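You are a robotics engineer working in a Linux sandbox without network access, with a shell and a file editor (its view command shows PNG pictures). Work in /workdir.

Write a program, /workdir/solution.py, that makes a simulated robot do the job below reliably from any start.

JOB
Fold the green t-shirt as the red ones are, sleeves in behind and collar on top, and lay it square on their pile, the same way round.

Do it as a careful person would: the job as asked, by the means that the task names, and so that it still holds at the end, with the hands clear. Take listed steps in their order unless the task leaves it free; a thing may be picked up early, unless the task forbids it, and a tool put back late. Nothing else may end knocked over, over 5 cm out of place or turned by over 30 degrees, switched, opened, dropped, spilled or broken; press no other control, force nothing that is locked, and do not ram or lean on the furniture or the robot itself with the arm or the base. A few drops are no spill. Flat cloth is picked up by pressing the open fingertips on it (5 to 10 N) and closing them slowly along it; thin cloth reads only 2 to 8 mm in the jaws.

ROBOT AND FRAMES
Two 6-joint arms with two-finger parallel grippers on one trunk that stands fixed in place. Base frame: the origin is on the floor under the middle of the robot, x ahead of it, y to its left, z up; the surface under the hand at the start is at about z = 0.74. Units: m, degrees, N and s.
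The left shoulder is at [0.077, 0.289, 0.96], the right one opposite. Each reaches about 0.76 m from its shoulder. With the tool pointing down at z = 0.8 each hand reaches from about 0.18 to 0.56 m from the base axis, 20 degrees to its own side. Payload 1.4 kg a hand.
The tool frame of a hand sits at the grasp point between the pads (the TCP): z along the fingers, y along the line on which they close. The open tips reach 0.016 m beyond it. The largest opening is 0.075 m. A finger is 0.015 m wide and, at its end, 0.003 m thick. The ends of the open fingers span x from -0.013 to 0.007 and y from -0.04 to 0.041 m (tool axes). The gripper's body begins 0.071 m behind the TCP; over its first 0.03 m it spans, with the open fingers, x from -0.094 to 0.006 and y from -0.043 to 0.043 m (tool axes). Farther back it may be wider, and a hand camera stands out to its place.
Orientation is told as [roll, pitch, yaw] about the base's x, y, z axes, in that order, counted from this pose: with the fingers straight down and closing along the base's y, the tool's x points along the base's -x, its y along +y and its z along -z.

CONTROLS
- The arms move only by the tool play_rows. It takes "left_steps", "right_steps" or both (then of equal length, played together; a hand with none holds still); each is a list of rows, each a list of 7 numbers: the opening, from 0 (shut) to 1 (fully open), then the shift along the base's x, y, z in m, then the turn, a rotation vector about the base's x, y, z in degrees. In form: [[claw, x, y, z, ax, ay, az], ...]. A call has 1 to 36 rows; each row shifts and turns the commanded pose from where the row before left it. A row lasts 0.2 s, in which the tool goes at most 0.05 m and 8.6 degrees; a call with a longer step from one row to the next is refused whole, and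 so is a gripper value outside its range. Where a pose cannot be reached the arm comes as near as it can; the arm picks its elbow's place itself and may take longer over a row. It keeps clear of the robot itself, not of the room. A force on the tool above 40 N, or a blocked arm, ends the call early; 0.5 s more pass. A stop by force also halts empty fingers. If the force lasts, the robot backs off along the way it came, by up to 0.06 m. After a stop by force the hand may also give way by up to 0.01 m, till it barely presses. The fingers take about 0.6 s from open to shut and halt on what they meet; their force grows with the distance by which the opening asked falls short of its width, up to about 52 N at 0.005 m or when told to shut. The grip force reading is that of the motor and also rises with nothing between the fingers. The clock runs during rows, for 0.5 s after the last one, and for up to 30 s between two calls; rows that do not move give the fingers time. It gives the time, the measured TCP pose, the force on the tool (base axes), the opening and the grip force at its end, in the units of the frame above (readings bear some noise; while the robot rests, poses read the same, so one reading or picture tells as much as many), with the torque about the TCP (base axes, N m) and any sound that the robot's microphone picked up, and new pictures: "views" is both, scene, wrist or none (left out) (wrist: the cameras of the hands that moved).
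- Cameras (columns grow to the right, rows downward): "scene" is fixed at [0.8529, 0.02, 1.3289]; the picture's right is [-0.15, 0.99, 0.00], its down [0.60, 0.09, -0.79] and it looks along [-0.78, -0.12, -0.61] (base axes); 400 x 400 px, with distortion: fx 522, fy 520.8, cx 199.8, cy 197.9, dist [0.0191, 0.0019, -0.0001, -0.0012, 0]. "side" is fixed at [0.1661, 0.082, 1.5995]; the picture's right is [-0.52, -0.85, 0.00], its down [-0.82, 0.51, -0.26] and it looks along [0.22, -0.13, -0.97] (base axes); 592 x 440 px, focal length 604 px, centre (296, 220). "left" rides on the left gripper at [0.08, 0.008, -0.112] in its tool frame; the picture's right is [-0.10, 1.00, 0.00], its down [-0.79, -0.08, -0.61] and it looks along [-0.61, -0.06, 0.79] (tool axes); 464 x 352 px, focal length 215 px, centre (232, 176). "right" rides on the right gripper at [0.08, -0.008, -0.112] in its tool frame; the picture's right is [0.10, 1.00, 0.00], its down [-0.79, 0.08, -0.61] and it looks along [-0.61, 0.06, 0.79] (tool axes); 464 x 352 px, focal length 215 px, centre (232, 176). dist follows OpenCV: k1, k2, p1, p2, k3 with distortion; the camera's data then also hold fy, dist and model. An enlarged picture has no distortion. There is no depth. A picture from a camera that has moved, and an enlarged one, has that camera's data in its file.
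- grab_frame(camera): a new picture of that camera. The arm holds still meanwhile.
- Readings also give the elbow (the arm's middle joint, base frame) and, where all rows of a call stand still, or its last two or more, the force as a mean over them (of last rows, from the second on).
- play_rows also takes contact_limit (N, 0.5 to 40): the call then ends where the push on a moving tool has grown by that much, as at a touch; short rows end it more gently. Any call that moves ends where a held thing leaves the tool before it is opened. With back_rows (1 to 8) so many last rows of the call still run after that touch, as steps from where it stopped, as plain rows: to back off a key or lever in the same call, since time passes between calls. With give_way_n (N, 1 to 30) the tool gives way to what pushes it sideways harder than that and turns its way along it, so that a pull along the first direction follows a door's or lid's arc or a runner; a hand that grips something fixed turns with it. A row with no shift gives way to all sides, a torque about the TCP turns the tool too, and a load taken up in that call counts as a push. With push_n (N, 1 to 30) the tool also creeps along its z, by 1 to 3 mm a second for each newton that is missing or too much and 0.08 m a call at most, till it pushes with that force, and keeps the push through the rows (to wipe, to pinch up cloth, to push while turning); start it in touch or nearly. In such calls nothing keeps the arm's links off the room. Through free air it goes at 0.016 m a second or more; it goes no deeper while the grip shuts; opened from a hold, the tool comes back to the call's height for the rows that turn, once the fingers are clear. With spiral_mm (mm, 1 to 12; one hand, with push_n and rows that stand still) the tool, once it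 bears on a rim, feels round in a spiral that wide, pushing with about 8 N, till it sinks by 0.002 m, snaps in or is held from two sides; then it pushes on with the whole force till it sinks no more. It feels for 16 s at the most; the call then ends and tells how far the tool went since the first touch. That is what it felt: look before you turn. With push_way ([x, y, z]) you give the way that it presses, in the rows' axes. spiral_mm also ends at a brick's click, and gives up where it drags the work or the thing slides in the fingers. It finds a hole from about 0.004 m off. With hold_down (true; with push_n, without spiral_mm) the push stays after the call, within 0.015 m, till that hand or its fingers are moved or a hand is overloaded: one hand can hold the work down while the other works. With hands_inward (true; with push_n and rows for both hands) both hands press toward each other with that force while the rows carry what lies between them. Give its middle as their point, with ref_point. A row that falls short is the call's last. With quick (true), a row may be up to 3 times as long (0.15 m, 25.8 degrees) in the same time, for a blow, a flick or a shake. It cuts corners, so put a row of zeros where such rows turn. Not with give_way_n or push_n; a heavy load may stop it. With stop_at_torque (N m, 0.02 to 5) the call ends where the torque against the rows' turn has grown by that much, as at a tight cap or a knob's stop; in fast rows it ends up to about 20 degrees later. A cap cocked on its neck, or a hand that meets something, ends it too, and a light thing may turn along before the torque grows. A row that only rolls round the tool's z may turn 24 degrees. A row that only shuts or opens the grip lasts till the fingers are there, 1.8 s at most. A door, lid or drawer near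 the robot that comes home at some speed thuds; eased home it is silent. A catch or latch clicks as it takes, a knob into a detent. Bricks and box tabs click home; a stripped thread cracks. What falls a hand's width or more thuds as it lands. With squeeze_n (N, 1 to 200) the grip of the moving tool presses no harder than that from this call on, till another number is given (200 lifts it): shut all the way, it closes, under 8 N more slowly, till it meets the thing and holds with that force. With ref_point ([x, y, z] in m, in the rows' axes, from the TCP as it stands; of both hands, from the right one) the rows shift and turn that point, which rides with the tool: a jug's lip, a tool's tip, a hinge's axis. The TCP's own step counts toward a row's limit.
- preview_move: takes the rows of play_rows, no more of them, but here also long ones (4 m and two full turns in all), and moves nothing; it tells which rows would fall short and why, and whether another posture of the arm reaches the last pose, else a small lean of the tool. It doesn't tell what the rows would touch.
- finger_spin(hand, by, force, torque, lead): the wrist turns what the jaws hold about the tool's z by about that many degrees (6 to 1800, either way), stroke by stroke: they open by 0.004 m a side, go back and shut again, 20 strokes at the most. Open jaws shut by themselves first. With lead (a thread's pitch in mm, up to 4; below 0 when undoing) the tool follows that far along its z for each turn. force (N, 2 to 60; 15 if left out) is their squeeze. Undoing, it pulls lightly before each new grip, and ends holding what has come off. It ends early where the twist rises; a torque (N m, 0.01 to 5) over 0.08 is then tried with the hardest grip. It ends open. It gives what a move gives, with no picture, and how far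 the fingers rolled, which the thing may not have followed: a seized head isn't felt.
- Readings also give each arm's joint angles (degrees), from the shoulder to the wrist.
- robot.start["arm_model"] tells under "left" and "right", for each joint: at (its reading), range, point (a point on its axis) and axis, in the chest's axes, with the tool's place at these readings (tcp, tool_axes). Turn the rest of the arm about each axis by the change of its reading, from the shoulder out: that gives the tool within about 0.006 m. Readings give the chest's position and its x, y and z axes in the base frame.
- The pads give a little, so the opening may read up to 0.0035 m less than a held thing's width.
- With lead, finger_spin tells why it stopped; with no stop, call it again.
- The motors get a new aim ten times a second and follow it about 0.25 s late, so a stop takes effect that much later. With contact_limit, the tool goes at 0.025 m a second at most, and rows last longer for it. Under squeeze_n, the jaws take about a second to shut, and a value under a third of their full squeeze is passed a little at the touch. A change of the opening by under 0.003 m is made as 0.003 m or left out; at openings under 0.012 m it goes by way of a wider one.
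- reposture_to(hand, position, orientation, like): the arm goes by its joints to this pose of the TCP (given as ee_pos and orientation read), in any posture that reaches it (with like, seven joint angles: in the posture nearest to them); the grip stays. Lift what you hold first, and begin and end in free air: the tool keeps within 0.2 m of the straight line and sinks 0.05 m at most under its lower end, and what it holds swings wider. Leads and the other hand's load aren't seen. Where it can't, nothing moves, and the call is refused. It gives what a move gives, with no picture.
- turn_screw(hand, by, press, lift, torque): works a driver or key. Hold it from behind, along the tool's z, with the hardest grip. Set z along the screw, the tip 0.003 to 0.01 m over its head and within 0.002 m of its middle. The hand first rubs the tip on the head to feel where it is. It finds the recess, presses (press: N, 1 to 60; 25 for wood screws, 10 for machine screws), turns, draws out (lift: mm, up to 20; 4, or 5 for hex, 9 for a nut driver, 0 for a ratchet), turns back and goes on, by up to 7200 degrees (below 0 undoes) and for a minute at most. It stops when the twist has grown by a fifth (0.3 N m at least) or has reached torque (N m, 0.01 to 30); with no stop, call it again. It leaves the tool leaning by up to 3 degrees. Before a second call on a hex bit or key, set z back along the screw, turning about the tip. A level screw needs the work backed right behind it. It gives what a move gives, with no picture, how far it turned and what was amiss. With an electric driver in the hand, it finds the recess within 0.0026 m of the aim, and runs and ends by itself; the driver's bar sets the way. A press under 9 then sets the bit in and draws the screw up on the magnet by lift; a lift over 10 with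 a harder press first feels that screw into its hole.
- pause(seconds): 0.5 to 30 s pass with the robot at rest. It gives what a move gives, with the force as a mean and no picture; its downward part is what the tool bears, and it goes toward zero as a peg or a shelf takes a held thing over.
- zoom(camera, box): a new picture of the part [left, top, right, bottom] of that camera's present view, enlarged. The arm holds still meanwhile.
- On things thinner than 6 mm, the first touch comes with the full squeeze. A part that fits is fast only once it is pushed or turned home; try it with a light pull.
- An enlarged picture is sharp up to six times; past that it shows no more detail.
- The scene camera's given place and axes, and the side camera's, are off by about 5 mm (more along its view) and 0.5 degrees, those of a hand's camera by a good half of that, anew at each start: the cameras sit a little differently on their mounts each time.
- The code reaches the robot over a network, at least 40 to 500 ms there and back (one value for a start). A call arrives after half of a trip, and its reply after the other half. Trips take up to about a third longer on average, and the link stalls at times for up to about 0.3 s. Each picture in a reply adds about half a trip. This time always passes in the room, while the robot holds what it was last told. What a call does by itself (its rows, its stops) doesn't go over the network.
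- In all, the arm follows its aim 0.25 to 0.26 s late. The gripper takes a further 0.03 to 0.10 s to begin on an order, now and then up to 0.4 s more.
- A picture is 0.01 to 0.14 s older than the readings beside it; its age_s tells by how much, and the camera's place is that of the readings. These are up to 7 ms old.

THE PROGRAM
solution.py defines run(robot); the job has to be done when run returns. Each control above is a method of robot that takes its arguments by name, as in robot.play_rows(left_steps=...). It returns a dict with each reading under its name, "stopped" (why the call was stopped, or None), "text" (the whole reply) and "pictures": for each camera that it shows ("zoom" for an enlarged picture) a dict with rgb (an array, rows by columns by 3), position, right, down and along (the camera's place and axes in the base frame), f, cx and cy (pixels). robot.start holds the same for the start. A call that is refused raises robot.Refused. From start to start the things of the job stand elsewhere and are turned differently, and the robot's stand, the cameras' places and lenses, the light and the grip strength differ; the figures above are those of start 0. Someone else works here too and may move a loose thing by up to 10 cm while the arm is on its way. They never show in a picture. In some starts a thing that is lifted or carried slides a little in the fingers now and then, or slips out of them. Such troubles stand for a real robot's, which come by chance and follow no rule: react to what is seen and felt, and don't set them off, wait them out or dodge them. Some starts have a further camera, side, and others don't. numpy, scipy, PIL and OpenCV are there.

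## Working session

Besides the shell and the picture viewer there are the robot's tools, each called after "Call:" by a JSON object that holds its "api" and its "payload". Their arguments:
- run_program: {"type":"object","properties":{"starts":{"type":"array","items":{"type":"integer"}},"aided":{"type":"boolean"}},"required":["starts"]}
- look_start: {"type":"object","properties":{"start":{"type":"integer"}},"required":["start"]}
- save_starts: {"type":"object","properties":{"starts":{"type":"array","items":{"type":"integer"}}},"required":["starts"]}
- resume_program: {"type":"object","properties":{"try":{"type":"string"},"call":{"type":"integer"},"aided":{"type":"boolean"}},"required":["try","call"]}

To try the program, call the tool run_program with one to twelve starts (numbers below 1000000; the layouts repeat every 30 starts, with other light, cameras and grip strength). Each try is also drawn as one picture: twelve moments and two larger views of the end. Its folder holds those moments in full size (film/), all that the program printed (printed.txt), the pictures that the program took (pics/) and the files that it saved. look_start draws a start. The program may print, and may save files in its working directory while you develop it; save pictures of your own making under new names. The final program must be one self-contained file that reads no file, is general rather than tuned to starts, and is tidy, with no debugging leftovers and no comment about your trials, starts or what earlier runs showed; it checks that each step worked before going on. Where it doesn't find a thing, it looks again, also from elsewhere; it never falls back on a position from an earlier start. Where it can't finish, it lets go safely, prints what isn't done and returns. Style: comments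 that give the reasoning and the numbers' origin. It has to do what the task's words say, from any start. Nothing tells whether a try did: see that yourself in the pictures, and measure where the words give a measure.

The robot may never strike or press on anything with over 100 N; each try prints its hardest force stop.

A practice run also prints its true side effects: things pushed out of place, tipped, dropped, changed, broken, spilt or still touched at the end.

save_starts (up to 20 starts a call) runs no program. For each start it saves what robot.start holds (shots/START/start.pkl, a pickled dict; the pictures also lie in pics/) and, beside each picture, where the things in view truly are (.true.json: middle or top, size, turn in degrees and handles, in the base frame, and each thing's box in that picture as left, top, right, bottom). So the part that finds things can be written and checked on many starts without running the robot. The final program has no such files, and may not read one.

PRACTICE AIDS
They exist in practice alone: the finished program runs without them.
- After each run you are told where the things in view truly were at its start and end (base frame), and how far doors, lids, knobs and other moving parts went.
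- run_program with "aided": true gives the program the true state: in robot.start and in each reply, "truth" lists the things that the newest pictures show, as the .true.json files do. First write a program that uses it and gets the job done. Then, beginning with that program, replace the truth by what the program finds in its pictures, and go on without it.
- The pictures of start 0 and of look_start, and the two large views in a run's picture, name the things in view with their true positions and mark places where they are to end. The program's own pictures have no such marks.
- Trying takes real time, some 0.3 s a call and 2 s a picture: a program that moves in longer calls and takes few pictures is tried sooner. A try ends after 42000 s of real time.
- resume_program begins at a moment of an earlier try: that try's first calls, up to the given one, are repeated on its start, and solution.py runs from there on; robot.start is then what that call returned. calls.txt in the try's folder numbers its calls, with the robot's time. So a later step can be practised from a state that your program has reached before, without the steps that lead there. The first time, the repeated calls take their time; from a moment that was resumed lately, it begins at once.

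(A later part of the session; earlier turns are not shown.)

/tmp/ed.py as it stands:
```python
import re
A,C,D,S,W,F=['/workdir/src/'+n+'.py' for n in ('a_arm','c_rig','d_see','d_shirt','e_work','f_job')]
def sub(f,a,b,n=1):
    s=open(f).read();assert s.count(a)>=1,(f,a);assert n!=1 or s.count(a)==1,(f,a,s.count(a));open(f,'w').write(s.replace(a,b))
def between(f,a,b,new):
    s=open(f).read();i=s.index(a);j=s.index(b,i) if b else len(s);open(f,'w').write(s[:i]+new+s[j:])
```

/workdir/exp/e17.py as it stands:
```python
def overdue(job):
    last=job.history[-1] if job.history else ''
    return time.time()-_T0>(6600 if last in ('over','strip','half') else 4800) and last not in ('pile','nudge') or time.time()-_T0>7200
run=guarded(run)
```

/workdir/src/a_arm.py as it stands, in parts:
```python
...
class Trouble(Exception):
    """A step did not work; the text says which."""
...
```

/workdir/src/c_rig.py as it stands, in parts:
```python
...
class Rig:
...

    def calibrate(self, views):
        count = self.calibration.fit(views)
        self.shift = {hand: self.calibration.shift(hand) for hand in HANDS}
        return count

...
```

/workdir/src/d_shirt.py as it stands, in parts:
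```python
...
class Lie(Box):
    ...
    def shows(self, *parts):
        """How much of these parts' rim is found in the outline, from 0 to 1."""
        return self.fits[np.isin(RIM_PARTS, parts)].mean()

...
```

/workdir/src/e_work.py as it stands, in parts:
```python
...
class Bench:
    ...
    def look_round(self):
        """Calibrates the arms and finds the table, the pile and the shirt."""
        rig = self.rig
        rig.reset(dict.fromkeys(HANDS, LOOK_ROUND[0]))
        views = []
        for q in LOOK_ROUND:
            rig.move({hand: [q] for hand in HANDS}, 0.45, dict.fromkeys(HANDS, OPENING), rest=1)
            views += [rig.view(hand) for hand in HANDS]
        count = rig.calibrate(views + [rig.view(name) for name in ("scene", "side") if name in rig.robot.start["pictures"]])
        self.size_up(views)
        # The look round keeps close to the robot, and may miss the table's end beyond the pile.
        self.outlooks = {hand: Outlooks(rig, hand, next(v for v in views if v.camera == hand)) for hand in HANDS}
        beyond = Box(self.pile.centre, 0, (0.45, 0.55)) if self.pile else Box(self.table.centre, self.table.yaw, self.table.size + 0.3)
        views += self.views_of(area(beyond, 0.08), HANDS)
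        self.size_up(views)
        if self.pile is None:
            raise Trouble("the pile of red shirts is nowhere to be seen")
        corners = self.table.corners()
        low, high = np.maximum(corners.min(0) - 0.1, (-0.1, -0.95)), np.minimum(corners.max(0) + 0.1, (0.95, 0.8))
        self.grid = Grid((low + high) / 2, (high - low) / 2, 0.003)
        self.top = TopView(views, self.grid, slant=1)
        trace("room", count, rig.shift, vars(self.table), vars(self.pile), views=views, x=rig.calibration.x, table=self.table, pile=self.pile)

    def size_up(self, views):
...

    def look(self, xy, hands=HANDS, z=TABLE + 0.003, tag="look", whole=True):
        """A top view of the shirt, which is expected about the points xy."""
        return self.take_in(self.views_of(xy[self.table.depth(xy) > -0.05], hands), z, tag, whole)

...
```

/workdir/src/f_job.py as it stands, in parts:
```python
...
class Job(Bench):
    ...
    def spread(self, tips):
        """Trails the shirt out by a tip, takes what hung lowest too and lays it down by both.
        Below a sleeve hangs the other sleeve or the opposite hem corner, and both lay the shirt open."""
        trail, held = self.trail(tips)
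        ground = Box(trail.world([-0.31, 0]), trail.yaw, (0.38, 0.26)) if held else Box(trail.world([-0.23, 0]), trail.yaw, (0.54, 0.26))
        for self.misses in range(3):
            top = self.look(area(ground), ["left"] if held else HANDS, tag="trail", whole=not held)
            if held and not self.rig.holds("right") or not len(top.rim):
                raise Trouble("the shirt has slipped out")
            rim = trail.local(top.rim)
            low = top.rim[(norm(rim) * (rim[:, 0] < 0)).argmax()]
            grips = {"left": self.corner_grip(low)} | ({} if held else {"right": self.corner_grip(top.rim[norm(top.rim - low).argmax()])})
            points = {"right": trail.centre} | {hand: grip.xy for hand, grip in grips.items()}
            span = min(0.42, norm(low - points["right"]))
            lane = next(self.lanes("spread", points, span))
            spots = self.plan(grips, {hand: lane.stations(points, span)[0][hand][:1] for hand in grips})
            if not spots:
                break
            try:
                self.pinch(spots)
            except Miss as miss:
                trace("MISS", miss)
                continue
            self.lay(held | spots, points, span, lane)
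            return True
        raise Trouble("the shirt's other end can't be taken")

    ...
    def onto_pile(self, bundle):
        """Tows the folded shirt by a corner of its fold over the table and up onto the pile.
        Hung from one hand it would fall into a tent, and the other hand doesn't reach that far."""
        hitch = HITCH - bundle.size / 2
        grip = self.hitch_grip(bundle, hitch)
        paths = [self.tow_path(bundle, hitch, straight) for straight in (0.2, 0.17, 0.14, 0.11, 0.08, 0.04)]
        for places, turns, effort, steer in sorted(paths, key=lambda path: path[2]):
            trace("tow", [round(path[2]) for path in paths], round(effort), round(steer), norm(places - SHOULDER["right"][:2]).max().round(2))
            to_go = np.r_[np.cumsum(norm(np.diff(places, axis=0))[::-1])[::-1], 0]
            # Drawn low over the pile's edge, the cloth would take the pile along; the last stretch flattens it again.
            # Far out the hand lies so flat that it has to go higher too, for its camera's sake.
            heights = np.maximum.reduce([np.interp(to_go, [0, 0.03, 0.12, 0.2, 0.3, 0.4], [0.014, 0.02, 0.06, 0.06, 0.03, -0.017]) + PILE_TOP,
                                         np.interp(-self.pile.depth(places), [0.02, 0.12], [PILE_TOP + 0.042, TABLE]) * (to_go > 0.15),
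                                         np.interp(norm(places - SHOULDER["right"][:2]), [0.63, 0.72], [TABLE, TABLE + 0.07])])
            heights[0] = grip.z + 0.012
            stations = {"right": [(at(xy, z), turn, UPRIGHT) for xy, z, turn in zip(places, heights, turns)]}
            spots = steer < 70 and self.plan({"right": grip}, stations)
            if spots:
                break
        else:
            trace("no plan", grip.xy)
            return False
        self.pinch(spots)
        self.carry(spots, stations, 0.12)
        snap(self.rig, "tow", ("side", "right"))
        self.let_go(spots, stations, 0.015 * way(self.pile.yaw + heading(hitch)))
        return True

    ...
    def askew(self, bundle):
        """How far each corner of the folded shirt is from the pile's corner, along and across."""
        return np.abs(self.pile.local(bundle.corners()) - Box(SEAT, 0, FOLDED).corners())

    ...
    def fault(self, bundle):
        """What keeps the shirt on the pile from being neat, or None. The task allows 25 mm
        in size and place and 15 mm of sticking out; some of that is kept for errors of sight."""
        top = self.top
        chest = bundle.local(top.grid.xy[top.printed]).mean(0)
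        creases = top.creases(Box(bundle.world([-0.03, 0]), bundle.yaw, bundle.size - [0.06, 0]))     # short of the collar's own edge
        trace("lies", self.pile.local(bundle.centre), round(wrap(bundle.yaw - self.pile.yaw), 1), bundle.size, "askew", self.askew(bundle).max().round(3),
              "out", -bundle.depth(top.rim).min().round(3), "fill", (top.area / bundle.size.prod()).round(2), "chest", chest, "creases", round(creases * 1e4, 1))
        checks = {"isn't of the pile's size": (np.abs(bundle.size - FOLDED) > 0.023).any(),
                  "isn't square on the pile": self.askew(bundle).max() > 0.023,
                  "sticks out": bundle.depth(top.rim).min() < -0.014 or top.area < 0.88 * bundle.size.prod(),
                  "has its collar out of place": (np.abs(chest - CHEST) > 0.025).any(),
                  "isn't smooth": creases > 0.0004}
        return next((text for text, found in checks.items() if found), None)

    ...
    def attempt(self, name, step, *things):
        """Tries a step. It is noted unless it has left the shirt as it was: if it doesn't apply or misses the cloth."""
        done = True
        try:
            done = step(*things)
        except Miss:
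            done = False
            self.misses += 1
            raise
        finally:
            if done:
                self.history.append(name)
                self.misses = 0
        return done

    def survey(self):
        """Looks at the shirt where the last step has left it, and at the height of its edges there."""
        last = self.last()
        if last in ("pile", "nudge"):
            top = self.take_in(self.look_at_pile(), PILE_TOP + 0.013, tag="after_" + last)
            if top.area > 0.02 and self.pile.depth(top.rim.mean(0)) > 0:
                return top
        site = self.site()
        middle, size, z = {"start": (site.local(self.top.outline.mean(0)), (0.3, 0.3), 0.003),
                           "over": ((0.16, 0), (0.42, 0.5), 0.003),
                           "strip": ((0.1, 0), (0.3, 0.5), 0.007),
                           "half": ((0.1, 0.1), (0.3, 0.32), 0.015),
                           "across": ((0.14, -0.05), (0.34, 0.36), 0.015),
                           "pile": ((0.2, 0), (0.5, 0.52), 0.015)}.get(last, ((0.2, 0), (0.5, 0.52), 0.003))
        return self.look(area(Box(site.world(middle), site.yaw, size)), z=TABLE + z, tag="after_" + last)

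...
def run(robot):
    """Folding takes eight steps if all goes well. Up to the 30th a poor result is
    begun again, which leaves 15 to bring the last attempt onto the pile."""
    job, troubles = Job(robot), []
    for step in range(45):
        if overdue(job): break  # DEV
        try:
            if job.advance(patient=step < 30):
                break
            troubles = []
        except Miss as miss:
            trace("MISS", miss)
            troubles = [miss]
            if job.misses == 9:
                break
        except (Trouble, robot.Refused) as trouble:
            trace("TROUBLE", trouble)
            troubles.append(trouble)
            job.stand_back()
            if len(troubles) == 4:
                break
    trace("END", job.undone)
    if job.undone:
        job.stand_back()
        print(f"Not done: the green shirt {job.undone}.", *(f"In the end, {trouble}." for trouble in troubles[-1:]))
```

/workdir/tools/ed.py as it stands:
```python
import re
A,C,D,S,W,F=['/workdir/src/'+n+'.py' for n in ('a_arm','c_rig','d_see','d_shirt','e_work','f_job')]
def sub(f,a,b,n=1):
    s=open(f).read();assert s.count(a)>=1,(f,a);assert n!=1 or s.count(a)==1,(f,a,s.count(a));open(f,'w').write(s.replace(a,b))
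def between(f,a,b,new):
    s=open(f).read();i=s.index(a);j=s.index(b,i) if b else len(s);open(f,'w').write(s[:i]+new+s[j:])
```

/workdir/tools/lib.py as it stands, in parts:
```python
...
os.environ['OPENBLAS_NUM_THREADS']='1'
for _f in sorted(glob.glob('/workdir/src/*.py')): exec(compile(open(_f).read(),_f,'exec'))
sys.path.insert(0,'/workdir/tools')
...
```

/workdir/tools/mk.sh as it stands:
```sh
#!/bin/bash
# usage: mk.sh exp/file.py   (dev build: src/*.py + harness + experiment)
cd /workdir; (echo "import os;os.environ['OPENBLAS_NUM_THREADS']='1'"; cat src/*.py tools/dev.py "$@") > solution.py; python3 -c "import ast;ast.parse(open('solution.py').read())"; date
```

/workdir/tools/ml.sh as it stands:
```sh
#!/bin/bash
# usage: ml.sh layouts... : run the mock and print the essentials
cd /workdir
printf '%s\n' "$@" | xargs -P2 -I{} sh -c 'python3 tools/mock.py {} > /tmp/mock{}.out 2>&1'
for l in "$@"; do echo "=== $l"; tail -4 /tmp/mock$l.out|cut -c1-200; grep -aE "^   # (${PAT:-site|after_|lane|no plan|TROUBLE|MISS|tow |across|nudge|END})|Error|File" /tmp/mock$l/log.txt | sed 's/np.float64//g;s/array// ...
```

```bash
cd /workdir; python3 - <<'E'
exec(open('/workdir/tools/ed.py').read())
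sub(W,"""        self.size_up(views)
        # The look round keeps""","""        # Pictures that are placed rightly share many hundreds of features.
        if count < 100:
            raise Trouble("the pictures don't fit together")
        self.size_up(views)
        # The look round keeps""")
sub(C,"""    def calibrate(self, views):
""","""    def calibrate(self, views):
        \"\"\"Returns the number of features that bear the calibration out.\"\"\"
""")
sub(F,"        except (Trouble, robot.Refused) as trouble:\n","        except (Trouble, robot.Refused, ValueError) as trouble:     # the last comes of fitting a shape to nothing\n")
E
cat > tools/final.py <<'E'
# builds the clean solution from src/ (usage: final.py out.py)
import glob,re,sys,ast
DOC='''"""Folds the green t-shirt as the red ones are and lays it on their pile.

The joints read some degrees off, so the hand cameras first look round the table, and
the arms are calibrated from how those pictures fit together. Then, step by step:

  spread    hang the shirt from a tip, and lay it down by that and by what hung lowest
  sleeves   if it has come down aslant, lay it down again by both sleeves
  hem       lay it flat and face up by its hem corners
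  side      lay it across, with its collar to the right
  over      turn it over by one fold line, so that the side beyond falls on its back
  strip     fold the other side and its sleeve onto the back
  half      fold the collar's end over to the hem, so that the collar is on top
  across    if the right hand can't reach it, draw it nearer with the left
  pile      tow it up onto the pile, the same way round as the red shirts
  nudge     draw a corner till it lies square

After each step the shirt's outline is found anew, and the next step is chosen from what
that shows. So a slip, a miss or a shirt that has been moved only leads to another step.
Lengths are in m and angles in degrees, in the base frame unless it is said otherwise.
"""
'''
s=''.join(open(f).read() for f in sorted(glob.glob('/workdir/src/*.py')))
s='\n'.join(l for l in s.split('\n') if not re.match(r'\s*(trace|snap)\(',l) and not l.endswith('# DEV'))
def sub(a,b,n=1):
    global s
    assert s.count(a)==n,(a,s.count(a));s=s.replace(a,b)
sub(', tag="look"','',2);sub('z, tag, whole','z, whole');sub(' tag="trail",','');sub(', tag="after_" + last','',2)
sub('except Miss as miss:\n                continue','except Miss:\n                continue')
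sub('for places, turns, effort, steer in sorted','for places, turns, _, steer in sorted')
s=DOC+s.rstrip('\n')+'\n'
assert not re.search(r'\btrace\b|\bsnap\b|\btag\b|DEV|overdue',s)
open(sys.argv[1],'w').write(s)
# unused names and unknown globals
import builtins
tree=ast.parse(s);stored={};loaded=set()
for n in ast.walk(tree):
    if isinstance(n,ast.Name): (loaded.add(n.id) if isinstance(n.ctx,ast.Load) else stored.setdefault(n.id,n.lineno))
    elif isinstance(n,ast.Attribute): (loaded.add(n.attr) if isinstance(n.ctx,ast.Load) else stored.setdefault(n.attr,n.lineno))
    elif isinstance(n,(ast.FunctionDef,ast.ClassDef)): stored.setdefault(n.name,n.lineno)
    elif isinstance(n,ast.alias): stored.setdefault(n.asname or n.name,n.lineno)
print('never used:',{k:v for k,v in stored.items() if k not in loaded})
for f in ast.walk(tree):
    if isinstance(f,ast.FunctionDef):
        st={n.id for n in ast.walk(f) if isinstance(n,ast.Name) and not isinstance(n.ctx,ast.Load)}|{a.arg for a in f.args.args}|{h.name for h in ast.walk(f) if isinstance(h,ast.ExceptHandler) and h.name}
        ld={n.id for n in ast.walk(f) if isinstance(n,ast.Name) and isinstance(n.ctx,ast.Load)}
        if st-ld-{'_','self'}: print('unused in',f.name,st-ld-{'_','self'})
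import symtable
top=symtable.symtable(s,'s','exec');known={x.get_name() for x in top.get_symbols() if x.is_assigned() or x.is_imported()}|set(dir(builtins))
def walk(t):
    for x in t.get_symbols():
        if x.is_global() and x.get_name() not in known: print('unknown',t.get_name(),x.get_name())
    for c in t.get_children(): walk(c)
walk(top)
print(len(s.split('\n')),'lines; longest',sorted(((len(l),i+1) for i,l in enumerate(s.split('\n'))),reverse=True)[:12])
E
python3 tools/final.py /tmp/final.py; tools/mk.sh exp/e17.py; tools/ml.sh 0 2 27 16 10 25
```

```text
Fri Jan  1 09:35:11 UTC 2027
=== 0
Not done: the green shirt isn't of the pile's size.
time 203.9999999999999 calls 226 cpu 14.495250217

 site spread [0.27 0.03] 0.0 0.0 |
 site hem [0.28 0.1 ] 0.0 0.0 |
 site side [0.27 0.03] 0.0 0.0 |
 site over [0.27 0.03] 0.0 0.0 |
 after_start 2 0.0326 | lane [0.27 0.03] 0.0 {'left': 0.39, 'right': 0.39} |
 after_spread 2 0.099 | lane [0.28 0.1 ] 0.0 {'left': 0.48, 'right': 0.47} |
 after_hem 2 0.1393 | lane [0.27 0.03] 0.0 {'left': 0.48, 'right': 0.48} |
 after_side 2 0.1404 | lane [0.27 0.03] 0.0 {'left': 0.39, 'right': 0.39} |
 after_over 2 0.1069 |
 after_strip 2 0.0753 |
 after_half 2 0.0376 | tow [14, 14, 14, 15, 17, 19] 14 40 0.61 |
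 after_pile 1 0.0332 | nudge [ 0.037 -0.069] [-0.    -0.029] expect [ 0.003 -0.005] 1.9 |
 after_nudge 1 0.0327 | nudge [ 0.036 -0.069] [ 0.004 -0.012] expect [ 0.002 -0.005] 1.0 | END isn't of the pile's size |

=== 2
Not done: the green shirt isn't folded and on the pile.
time 240.19999999999993 calls 250 cpu 14.305267306

 site spread [ 0.36 -0.07] 6.0 0.0 |
 site hem [0.363 0.04 ] -12.0 0.006 |
 site side [ 0.326 -0.08 ] -2.0 0.0 |
 site over [ 0.32 -0.08] 0.0 0.0 |
 after_start 2 0.0327 | lane [ 0.36 -0.07] 6.0 {'left': 0.39, 'right': 0.39} |
 after_spread 2 0.0991 | lane [0.363 0.04 ] -12.0 {'left': 0.38, 'right': 0.46} |
 after_hem 2 0.1411 | lane [ 0.326 -0.08 ] -2.0 {'left': 0.44, 'right': 0.46} |
 after_side 2 0.1404 | lane [ 0.32 -0.08] 0.0 {'left': 0.39, 'right': 0.39} |
 after_over 2 0.1069 |
 after_strip 2 0.0757 | no plan {'left': ([ 0.494, -0.265]), 'right': ([ 0.338, -0.274])} | no plan {'left': ([ 0.494, -0.265]), 'right': ([ 0.338, -0.274])} | no plan {'left': ([ 0.338, -0.274]), 'right': ([ 0.494, -0.265])} |
 after_half 2 0.0383 | tow [20, 16, 12, 10, 10, 13] 10 24 0.68 |
 after_pile 2 0.0328 | nudge [-0.089 -0.061] [-0.012  0.004] expect [-0.011  0.018] 3.6 |
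 after_nudge 2 0.0326 | lane [ 0.36 -0.07] 6.0 {'left': 0.39, 'right': 0.39} | END isn't folded and on the pile |

=== 27
Not done: the green shirt isn't of the pile's size.
time 214.99999999999991 calls 238 cpu 15.60456411

 site spread [ 0.313 -0.07 ] -2.0 0.0 |
 site hem [0.323 0.03 ] -14.0 0.0 |
 site side [ 0.276 -0.08 ] -2.0 0.0 |
 site over [ 0.27 -0.08] 0.0 0.0 |
 after_start 2 0.0327 | lane [ 0.313 -0.07 ] -2.0 {'left': 0.39, 'right': 0.39} |
 after_spread 2 0.0992 | lane [0.323 0.03 ] -14.0 {'left': 0.41, 'right': 0.48} |
 after_hem 2 0.1413 | lane [ 0.276 -0.08 ] -2.0 {'left': 0.48, 'right': 0.48} |
 after_side 2 0.1397 | lane [ 0.27 -0.08] 0.0 {'left': 0.39, 'right': 0.39} |
 after_over 2 0.1067 |
 after_strip 2 0.0755 | no plan {'left': ([ 0.443, -0.269]), 'right': ([ 0.289, -0.277])} | no plan {'left': ([ 0.443, -0.269]), 'right': ([ 0.289, -0.277])} |
 after_half 2 0.0387 | tow [4, 4, 6, 8, 10, 13] 4 30 0.68 |
 after_pile 2 0.0319 | nudge [0.034 0.069] [ 0.02 -0.  ] expect [0.003 0.012] 1.0 |
 after_nudge 1 0.0339 | nudge [ 0.038 -0.07 ] [ 0.004 -0.02 ] expect [ 0.007 -0.003] -0.6 | MISS the cloth isn't where it was seen |
 after_nudge 1 0.0339 | nudge [ 0.038 -0.07 ] [ 0.004 -0.02 ] expect [ 0.007 -0.003] -0.6 | END isn't of the pile's size |

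=== 16
!! out of range right 1 None [0.256 0.167 0.903]
!! out of range right 2 None [0.256 0.167 0.903]
Not done: the green shirt isn't folded and on the pile.
time 263.5999999999999 calls 281 cpu 18.750352227

 site spread [0.295 0.29 ] 0.0 0.006 |
 site hem [0.313 0.34 ] -14.0 0.001 |
 site side [0.27 0.24] 0.0 0.028 |
 site over [0.304 0.25 ] 8.0 0.0 |
 after_start 2 0.0329 | lane [0.295 0.29 ] 0.0 {'left': 0.39, 'right': 0.39} |
 after_spread 2 0.0988 | lane [0.313 0.34 ] -14.0 {'left': 0.45, 'right': 0.41} |
 after_hem 2 0.14 | lane [0.27 0.24] 0.0 {'left': 0.48, 'right': 0.41} |
 after_side 4 0.1402 | lane [0.304 0.25 ] 8.0 {'left': 0.39, 'right': 0.37} |
 after_over 2 0.1069 | no plan {'left': ([0.492, 0.464]), 'right': ([0.617, 0.181])} | no plan {'left': ([0.492, 0.464]), 'right': ([0.616, 0.174])} |
 after_strip 2 0.086 |
 after_strip 2 0.0747 | no plan {'left': ([0.501, 0.088]), 'right': ([0.349, 0.059])} | no plan {'left': ([0.501, 0.088]), 'right': ([0.349, 0.059])} | no plan {'left': ([0.349, 0.059]), 'right': ([0.501, 0.088])} | no plan {'left': ([0.349, 0.059]), 'right': ([0.501, 0.088])} |
 after_half 2 0.0378 | tow [99, 90, 83, 75, 69, 61] 61 29 0.75 | tow [99, 90, 83, 75, 69, 61] 69 31 0.75 | tow [99, 90, 83, 75, 69, 61] 75 34 0.75 | tow [99, 90, 83, 75, 69, 61] 83 37 0.75 | tow [99, 90, 83, 75, 69, 61] 90 40 0.75 | tow [99, 90, 83, 75, 69, 61] 99 43 0.75 | no plan [0.456 0.282] | across [ 0.028 -0.158] -19 |
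 after_across 2 0.0402 | tow [122, 115, 109, 102, 93, 81] 81 44 0.75 | tow [122, 115, 109, 102, 93, 81] 93 49 0.75 | tow [122, 115, 109, 102, 93, 81] 102 54 0.75 | tow [122, 115, 109, 102, 93, 81] 109 62 0.75 | tow [122, 115, 109, 102, 93, 81] 115 64 0.75 |
 after_pile 1 0.0324 | lane [0.295 0.29 ] 0.0 {'left': 0.39, 'right': 0.39} |
 after_spread 2 0.0988 | lane [0.313 0.34 ] -14.0 {'left': 0.45, 'right': 0.41} | END isn't folded and on the pile |

=== 10
!! out of range right 1 None [ 0.507 -0.465  0.904]
!! out of range right 2 None [ 0.507 -0.465  0.904]
Not done: the green shirt isn't folded and on the pile.
time 258.79999999999995 calls 278 cpu 17.059111297

 site spread [ 0.397 -0.26 ] 32.0 0.027 |
 site hem [ 0.359 -0.05 ] -26.0 0.027 |
 site side [ 0.353 -0.33 ] 30.0 0.022 |
 site over [ 0.373 -0.11 ] -36.0 0.012 |
 after_start 2 0.0328 | lane [ 0.397 -0.26 ] 32.0 {'left': 0.39, 'right': 0.36} |
 after_spread 4 0.0985 | lane [ 0.359 -0.05 ] -26.0 {'left': 0.31, 'right': 0.43} |
 after_hem 6 0.1413 | lane [ 0.353 -0.33 ] 30.0 {'left': 0.48, 'right': 0.39} |
 after_side 2 0.1393 | lane [ 0.373 -0.11 ] -36.0 {'left': 0.26, 'right': 0.38} |
 after_over 2 0.106 | no plan {'left': ([ 0.656, -0.083]), 'right': ([ 0.551, -0.378])} | no plan {'left': ([ 0.656, -0.083]), 'right': ([ 0.545, -0.382])} | no plan {'left': ([ 0.551, -0.378])} |
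 after_strip 2 0.0865 | no plan {'left': ([ 0.651, -0.083])} |
 after_strip 2 0.0751 | no plan {'left': ([ 0.402, -0.362]), 'right': ([ 0.273, -0.281])} | no plan {'left': ([ 0.402, -0.362]), 'right': ([ 0.273, -0.281])} |
 after_half 2 0.037 | tow [8, 10, 11, 12, 14, 15] 8 34 0.5 |
 after_pile 2 0.0342 | nudge [ 0.041 -0.07 ] [-0.02  -0.008] expect [ 0.007 -0.003] -0.5 |
 after_nudge 2 0.0336 | lane [ 0.397 -0.26 ] 32.0 {'left': 0.39, 'right': 0.36} | END isn't folded and on the pile |

=== 25
!! out of range right 2 [62.652 57.406 33.973 88.621 90.    -6.263] [0.269 0.093 0.916]
Not done: the green shirt isn't folded and on the pile.
time 268.39999999999986 calls 282 cpu 16.8674427

 site spread [0.397 0.24 ] -10.0 0.003 |
 site hem [0.299 0.26 ] -6.0 0.0 |
 site side [0.326 0.31 ] -20.0 0.0 |
 site over [0.337 0.23 ] 4.0 0.0 |
 after_start 2 0.033 | lane [0.397 0.24 ] -10.0 {'left': 0.38, 'right': 0.39} |
 after_spread 4 0.0996 | lane [0.299 0.26 ] -6.0 {'left': 0.47, 'right': 0.41} |
 after_hem 2 0.1403 | lane [0.326 0.31 ] -20.0 {'left': 0.44, 'right': 0.48} |
 after_side 2 0.1401 | lane [0.337 0.23 ] 4.0 {'left': 0.39, 'right': 0.37} |
 after_over 2 0.1077 | no plan {'left': ([0.538, 0.434]), 'right': ([0.647, 0.14 ])} | no plan {'left': ([0.538, 0.434]), 'right': ([0.645, 0.133])} |
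 after_strip 2 0.0875 |
 after_strip 2 0.0758 |
 after_half 2 0.0372 | tow [107, 100, 94, 89, 84, 79] 79 30 0.75 | tow [107, 100, 94, 89, 84, 79] 84 32 0.75 | tow [107, 100, 94, 89, 84, 79] 89 34 0.75 | tow [107, 100, 94, 89, 84, 79] 94 36 0.75 | tow [107, 100, 94, 89, 84, 79] 100 38 0.75 | tow [107, 100, 94, 89, 84, 79] 107 41 0.75 | no plan [0.491 0.252] | across [-0.006 -0
 after_across 2 0.0409 | tow [129, 122, 115, 108, 102, 96] 96 43 0.75 | tow [129, 122, 115, 108, 102, 96] 102 45 0.75 | tow [129, 122, 115, 108, 102, 96] 108 47 0.75 | tow [129, 122, 115, 108, 102, 96] 115 50 0.75 |
 after_pile 1 0.0321 | lane [0.397 0.24 ] -10.0 {'left': 0.38, 'right': 0.39} |
 after_spread 4 0.0994 | lane [0.299 0.26 ] -6.0 {'left': 0.47, 'right': 0.41} | END isn't folded and on the pile |
Traceback (most recent call last):
  File "/workdir/tools/final.py", line 37, in <module>
    tree=ast.parse(s);stored={};loaded=set()
IndentationError: unexpected indent
```

```bash
cd /workdir; python3 - <<'E'
exec(open('/workdir/tools/ed.py').read())
sub(F,'''self.askew(bundle).max().round(3),
              "out",''','''self.askew(bundle).max().round(3), "out",''')
E
python3 tools/final.py /tmp/final.py; awk 'length>120' /tmp/final.py | wc -l; awk 'length>132 {print NR": "$0}' /tmp/final.py
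```

```text
never used: {'CAMERA': 103, 'project': 259, '_': 420}
1974 lines; longest [(164, 1504), (163, 1814), (154, 1611), (150, 1584), (145, 1051), (144, 1845), (144, 1612), (143, 1931), (143, 1836), (142, 1791), (142, 1779), (141, 1118)]
76
1019:         beyond = Box(self.pile.centre, 0, (0.45, 0.55)) if self.pile else Box(self.table.centre, self.table.yaw, self.table.size + 0.3)
1051:                 found = self.plan({hand: Grip(xy[k], heading(xy[k] - SHOULDER[hand][:2]), 30)}, {hand: [(at(xy[k], TABLE + HOVER), 0, UPRIGHT)]})
1100:         for turn, half in itertools.product(np.linspace(-grip.stray, grip.stray, 2 * math.ceil(grip.stray / 15) + 1), (-180, 0, 180)):
1104:             tilt, _ = self.rig.least_tilt(hand, at(grip.xy, grip.z + 0.02), lambda tilt: stance(yaw, tilt * way(yaw)), grip.tilt, 40)
1118:                 next((q for q in (PARKED - [swing, 0, 0, 0, 0, 0] for swing in (35, 20)) if rig.allowed(hand, q)), PARKED) for hand in HANDS}
1173:             rig.play({hand: [spot.above(height) for height in (0, 0, 0.002, 0.006, 0.02, 0.05, HOVER)] for hand, spot in spots.items()},
1193:         count = next((n for n in (most, most - 1) if self.rig.keep_clear({hand: route[1:n + 1] for hand, route in rows.items()})), most - 2)
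1194:         self.rig.play({hand: route[1:count + 1] for hand, route in rows.items()}, {hand: spot.grip.opening for hand, spot in spots.items()})
1284:         x, y, yaw = (g.ravel() for g in np.meshgrid(np.arange(NEAREST, 0.4, 0.005), np.arange(-0.35, 0.35, 0.01), np.arange(-50, 51, 2)))
1304:         faults += sum(np.min([stretch(hand, place(*p), most) for hand in hands for p in places], 0) for hands, places, most in self.needs)
1440:             if told - got > 0.02 or not all(rig.holds(hand) and self.route(spots[hand], wider[hand])[0] is not None for hand in HANDS):
1499:         for (hand, high, end, heights), tip in [pair for some in (tips[:1], tips[1:3], tips[3:]) for pair in itertools.product(ways, some)]:
1504:             up, down = ([(p, 0, np.interp(p[2] - TABLE, [0.12, 0.3, 0.53], [0, 48, 92]) * unit((p - SHOULDER[hand])[:2])) for p in points] for points in (up, down))
1521:         ground = Box(trail.world([-0.31, 0]), trail.yaw, (0.38, 0.26)) if held else Box(trail.world([-0.23, 0]), trail.yaw, (0.54, 0.26))
1528:             grips = {"left": self.corner_grip(low)} | ({} if held else {"right": self.corner_grip(top.rim[norm(top.rim - low).argmax()])})
1565:             if upper.shows("sleeve" + sign) + upper.shows("shoulder" + sign, "neck" + sign) > 0.45 and 0.21 < norm(hem - tip) < 0.42:
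1584:         return any(self.pinch_and_lay("hem", {hand: self.corner_grip(corner, along, opening=EDGE_OPENING) for hand, corner in zip(HANDS, pair)}, 0.27)
1599:         grips = {"left": Grip(points["left"], fits["left"].yaw + 90, 15, opening=EDGE_OPENING, least=0.0026 if self.misses < 2 else 0.001),
1611:             return {hand: [(at(starts[hand].xy + chords[hand] * gone, TABLE + (flap.end[2] - TABLE) * min(1, 0.4 + 2 * gone) + norm(chords[hand]) * high),
1612:                             flap.turn * min(1, gone * 1.2), flap.grip.tilt * way(flap.grip.yaw) - travel * flap.lean * max(0, gone * 1.5 - 0.5))
1685:             box = Box(box.world([(ahead + behind) / 2, (left + right) / 2]), box.yaw + math.degrees(along @ beside / (along @ along)),
1703:                                 at(strip.world(corner * [-1, 1] + [short, -0.012]), TABLE + 0.045)) for hand, corner in zip(HANDS, pair)}
1721:         tips = np.percentile(box.local(top.rim)[:, 0], 98) + 0.005 - box.size[0] / 2 if top.z > PILE_TOP else FOLDED[0] - box.size[0]
1773:         return np.array([np.interp(stops, gone, x) for x in places.T]).T, np.interp(stops, gone, turns), effort - 130 * straight, steer
1779:         return Grip(xy, bundle.yaw + 90 * (hitch[0] < 0), max(stray, 15 + 15 * min(self.misses, 2)), self.ground(xy) + 0.003, 0.6, strict=0.2)
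1791:             heights = np.maximum.reduce([np.interp(to_go, [0, 0.03, 0.12, 0.2, 0.3, 0.4], [0.014, 0.02, 0.06, 0.06, 0.03, -0.017]) + PILE_TOP,
1792:                                          np.interp(-self.pile.depth(places), [0.02, 0.12], [PILE_TOP + 0.042, TABLE]) * (to_go > 0.15),
1814:             stations = {"left": [(at(grip.xy + gone * pull, TABLE + z), gone * turn, UPRIGHT) for gone, z in ((0, 0.015), (0.2, 0.025), (0.8, 0.025), (1, 0.014))]}
1836:             pulls = [pull for pull in area(Box((0, 0), 0, (0.09, 0.09)), 0.0041) if pull @ way(bundle.yaw + heading(hitch)) > 0.2 * norm(pull)]
1845:             stations = {"right": [(at(grip.xy + gone * (pull + 0.005 * unit(pull)), PILE_TOP + z), gone * wrap(after.yaw - bundle.yaw), UPRIGHT)
1860:         creases = top.creases(Box(bundle.world([-0.03, 0]), bundle.yaw, bundle.size - [0.06, 0]))     # short of the collar's own edge
1931:             if self.attempt("pile", self.onto_pile, bundle) or self.repeats("across") < 2 and self.attempt("across", self.hand_across, bundle):
```

```bash
cd /workdir; awk 'length>120 && length<=132 {print NR": "$0}' /tmp/final.py
```

```text
532:         for less, share, bend, most in itertools.product((0, 25), (1, 0.6, 0) if any(lean) else (0,), bends, (110, -30)):
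534:             q = self.least_tilt(hand, p, lambda tilt: stance(yaw, np.multiply(lean, share) + tilt * swing), 0, abs(most), bend)[1]
571:             steps = {hand + "_steps": self.rows(hand, postures[hand][first:last], grips[hand][first:last]) for hand in postures}
592:                                                  orientation=Rotation.from_matrix(R @ DOWN).as_euler("xyz", degrees=True).tolist())
600:         self.reply = self.robot.play_rows(**{hand + "_steps": [[self.grip[hand], 0, 0, float(rise) / count, 0, 0, 0]] * count
661:             routes = {hand: route for hand, route in routes.items() if np.abs(np.array(route) - self.aim[hand]).max() > 0}
745:         view = max(self.views, key=lambda v: (v.sees(grid, 1.7, self.z) / ((0.2 + v.slant(grid)**2) * (v.C[2] - self.z))**2).mean())
760:         differs = (heed * green).sum() + cv2.matchTemplate(expected, np.float32(heed * (red + wood - green)), cv2.TM_CCORR)
818:     yaw = max(np.arange(-45, 45, 0.5), key=lambda yaw: sum((np.diff(upright(sure, yaw).sum(axis))**4).sum() for axis in (0, 1)))
823:     return Box(grid.to_xy(middle) + turned(middle - (first + beyond - 1) / 2, yaw) * grid.step, yaw, (beyond - first) * grid.step)
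856: HALF_OUTLINE = [("hem", np.zeros(2)), ("side", HEM_CORNER), ("sleeve", ARMPIT), ("sleeve", CUFF), ("sleeve", SLEEVE_TIP),
903:         return max((Lie(self.world([slide, 0]), self.yaw, self.top, place) for slide in slides), key=lambda fit: fit.share)
923:         return (np.abs(self.local(self.top.grid.xy[self.top.printed]) - PRINT) < 0.11).all(1).sum() * self.top.grid.step**2
960: STROKE = [(0, 0), (0, 0), (0.1, 0), (0.55, -0.002), (1, -0.002), (1.45, 0), (1.85, 0.006), (2.15, 0.03), (2.15, 0.07), (2.15, 0.11)]
1012:         count = rig.calibrate(views + [rig.view(name) for name in ("scene", "side") if name in rig.robot.start["pictures"]])
1085:         """Makes a top view at the height z. With `whole`, the hands go on to where the shirt's outline leaves their pictures."""
1219:         self.xy, self.yaw, self.stray, self.z, self.opening, self.strict, self.tilt = xy, yaw, stray, z, opening, strict, tilt
1228:         self.rig, self.hand, self.grip, self.xy, self.yaw, self.tilt, self.cost = rig, hand, grip, grip.xy, yaw, tilt, cost
1234:         return self.rig.least_tilt(self.hand, p, lambda tilt: stance(self.yaw, tilt * way(self.yaw)), self.tilt, most)[1]
1297:         cloth = np.array([place(*p) for p in np.linspace(self.cloth, np.roll(self.cloth, 1, 0), 3, endpoint=False).reshape(-1, 2)])
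1299:         # When both pinch next, the left hand has to keep 17 cm beside the right arm, and both well inside the table's edge.
1319:         "over": Lay(0.33, 0.35, [(-0.025, 0.21), (0.1, 0.26), (0.24, 0.21), (0.33, -0.14), (0.1, -0.26), (-0.025, -0.21)],
1321:                      (["left"], [(0.01, -0.09), (0.16, -0.09)], 0.55), (["right"], [(0.01, -0.32), (0.16, -0.32)], 0.55),
1355:                           for gone, left, more, slope in ((0.05, 0.88, 0.012, 90), (0.25, 0.66, 0.012, 75), (0.5, 0.42, 0.012, 55),
1356:                                                           (0.75, 0.2, 0.008, 35), (0.9, 0.06, 0.003, 15), (1, 0, -0.002, 0))]
1366:             self.runs = {hand: min(run - 0.01 * (hand in short), self.runs[OTHER[hand]] + 0.11) for hand, run in self.runs.items()}
1491:         the right hand's Spot, as that keeps hold of the tip; the left hand serves where only it gets there, and lets go."""
1503:             # High up the tips have to point outward. They swing out early, so that the elbow needn't straighten and brake.
1629:         near = rim[(turned(self.top.normals, -lie.yaw)[:, 1] < -0.9) & (rim[:, 0] > 0.04) & (rim[:, 0] < 0.37) & (rim[:, 1] < 0)]
1654:             xy, yaw = sleeve.world(0.018 * along + (0.013 + 0.003 * min(self.misses, 2)) * inward), sleeve.yaw + heading(along)
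1655:             flaps.append(Flap(Grip(xy, yaw, 30, opening=EDGE_OPENING, strict=0), mirrored(edge, xy, 0.004, slack, 0.025),
1657:         choices = [{"left": hem, "right": flap} for flap in flaps[:2]] + [{hand: flap} for flap in flaps[2:] for hand in HANDS]
1697:         corners = [np.array([rim[np.abs(rim[:, 1] - v + 0.004 * np.sign(v)) < 0.006, 0].max(initial=0) - 0.011 - inset, v])
1700:             # The hands can't turn over with the cloth, which so runs on ahead of them in a bend. Stopping 2 cm short of the
1701:             # hem then lets the collar's half cover it, as on the red shirts. Towing will shift that half to the far side.
1702:             flaps = {hand: Flap(Grip(strip.world(corner), strip.yaw + 90 - 90 * SIDE[hand], 15, opening=0.45, tilt=tilt),
1734:             red = bare.local(grid.xy[cv2.morphologyEx((top.red & ~top.shirt).astype(np.uint8), cv2.MORPH_OPEN, disc(2)) > 0])
1749:         # The hand trails its aim and the cloth stretches, so that the aim lies a little beyond the pile's place. A far pile
1765:             curves.append((steer + 400 * max(0, norm(places - SHOULDER["right"][:2]).max() - 0.68), steer, places, facing))
1793:                                          np.interp(norm(places - SHOULDER["right"][:2]), [0.63, 0.72], [TABLE, TABLE + 0.07])])
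1811:         pulls = [pull for pull in pulls if abs(wrap(heading(pull) - line)) < 45 and self.pile.depth(grip.xy + pull) < -0.06]
1937:         if strip and strip.size[0] > 0.395 and 0.16 < strip.size[1] < 0.212 and self.attempt("half", self.fold_in_half, strip):
1941:         steps = [("strip", self.fold_far_side)] if last == "strip" or last == "over" and (lie.merit > 0.72 or not patient) else []
1948:         if not (keen and lie.merit > 0.35 and top.area > 0.05 and any(self.attempt(name, step, lie) for name, step in steps)):
```

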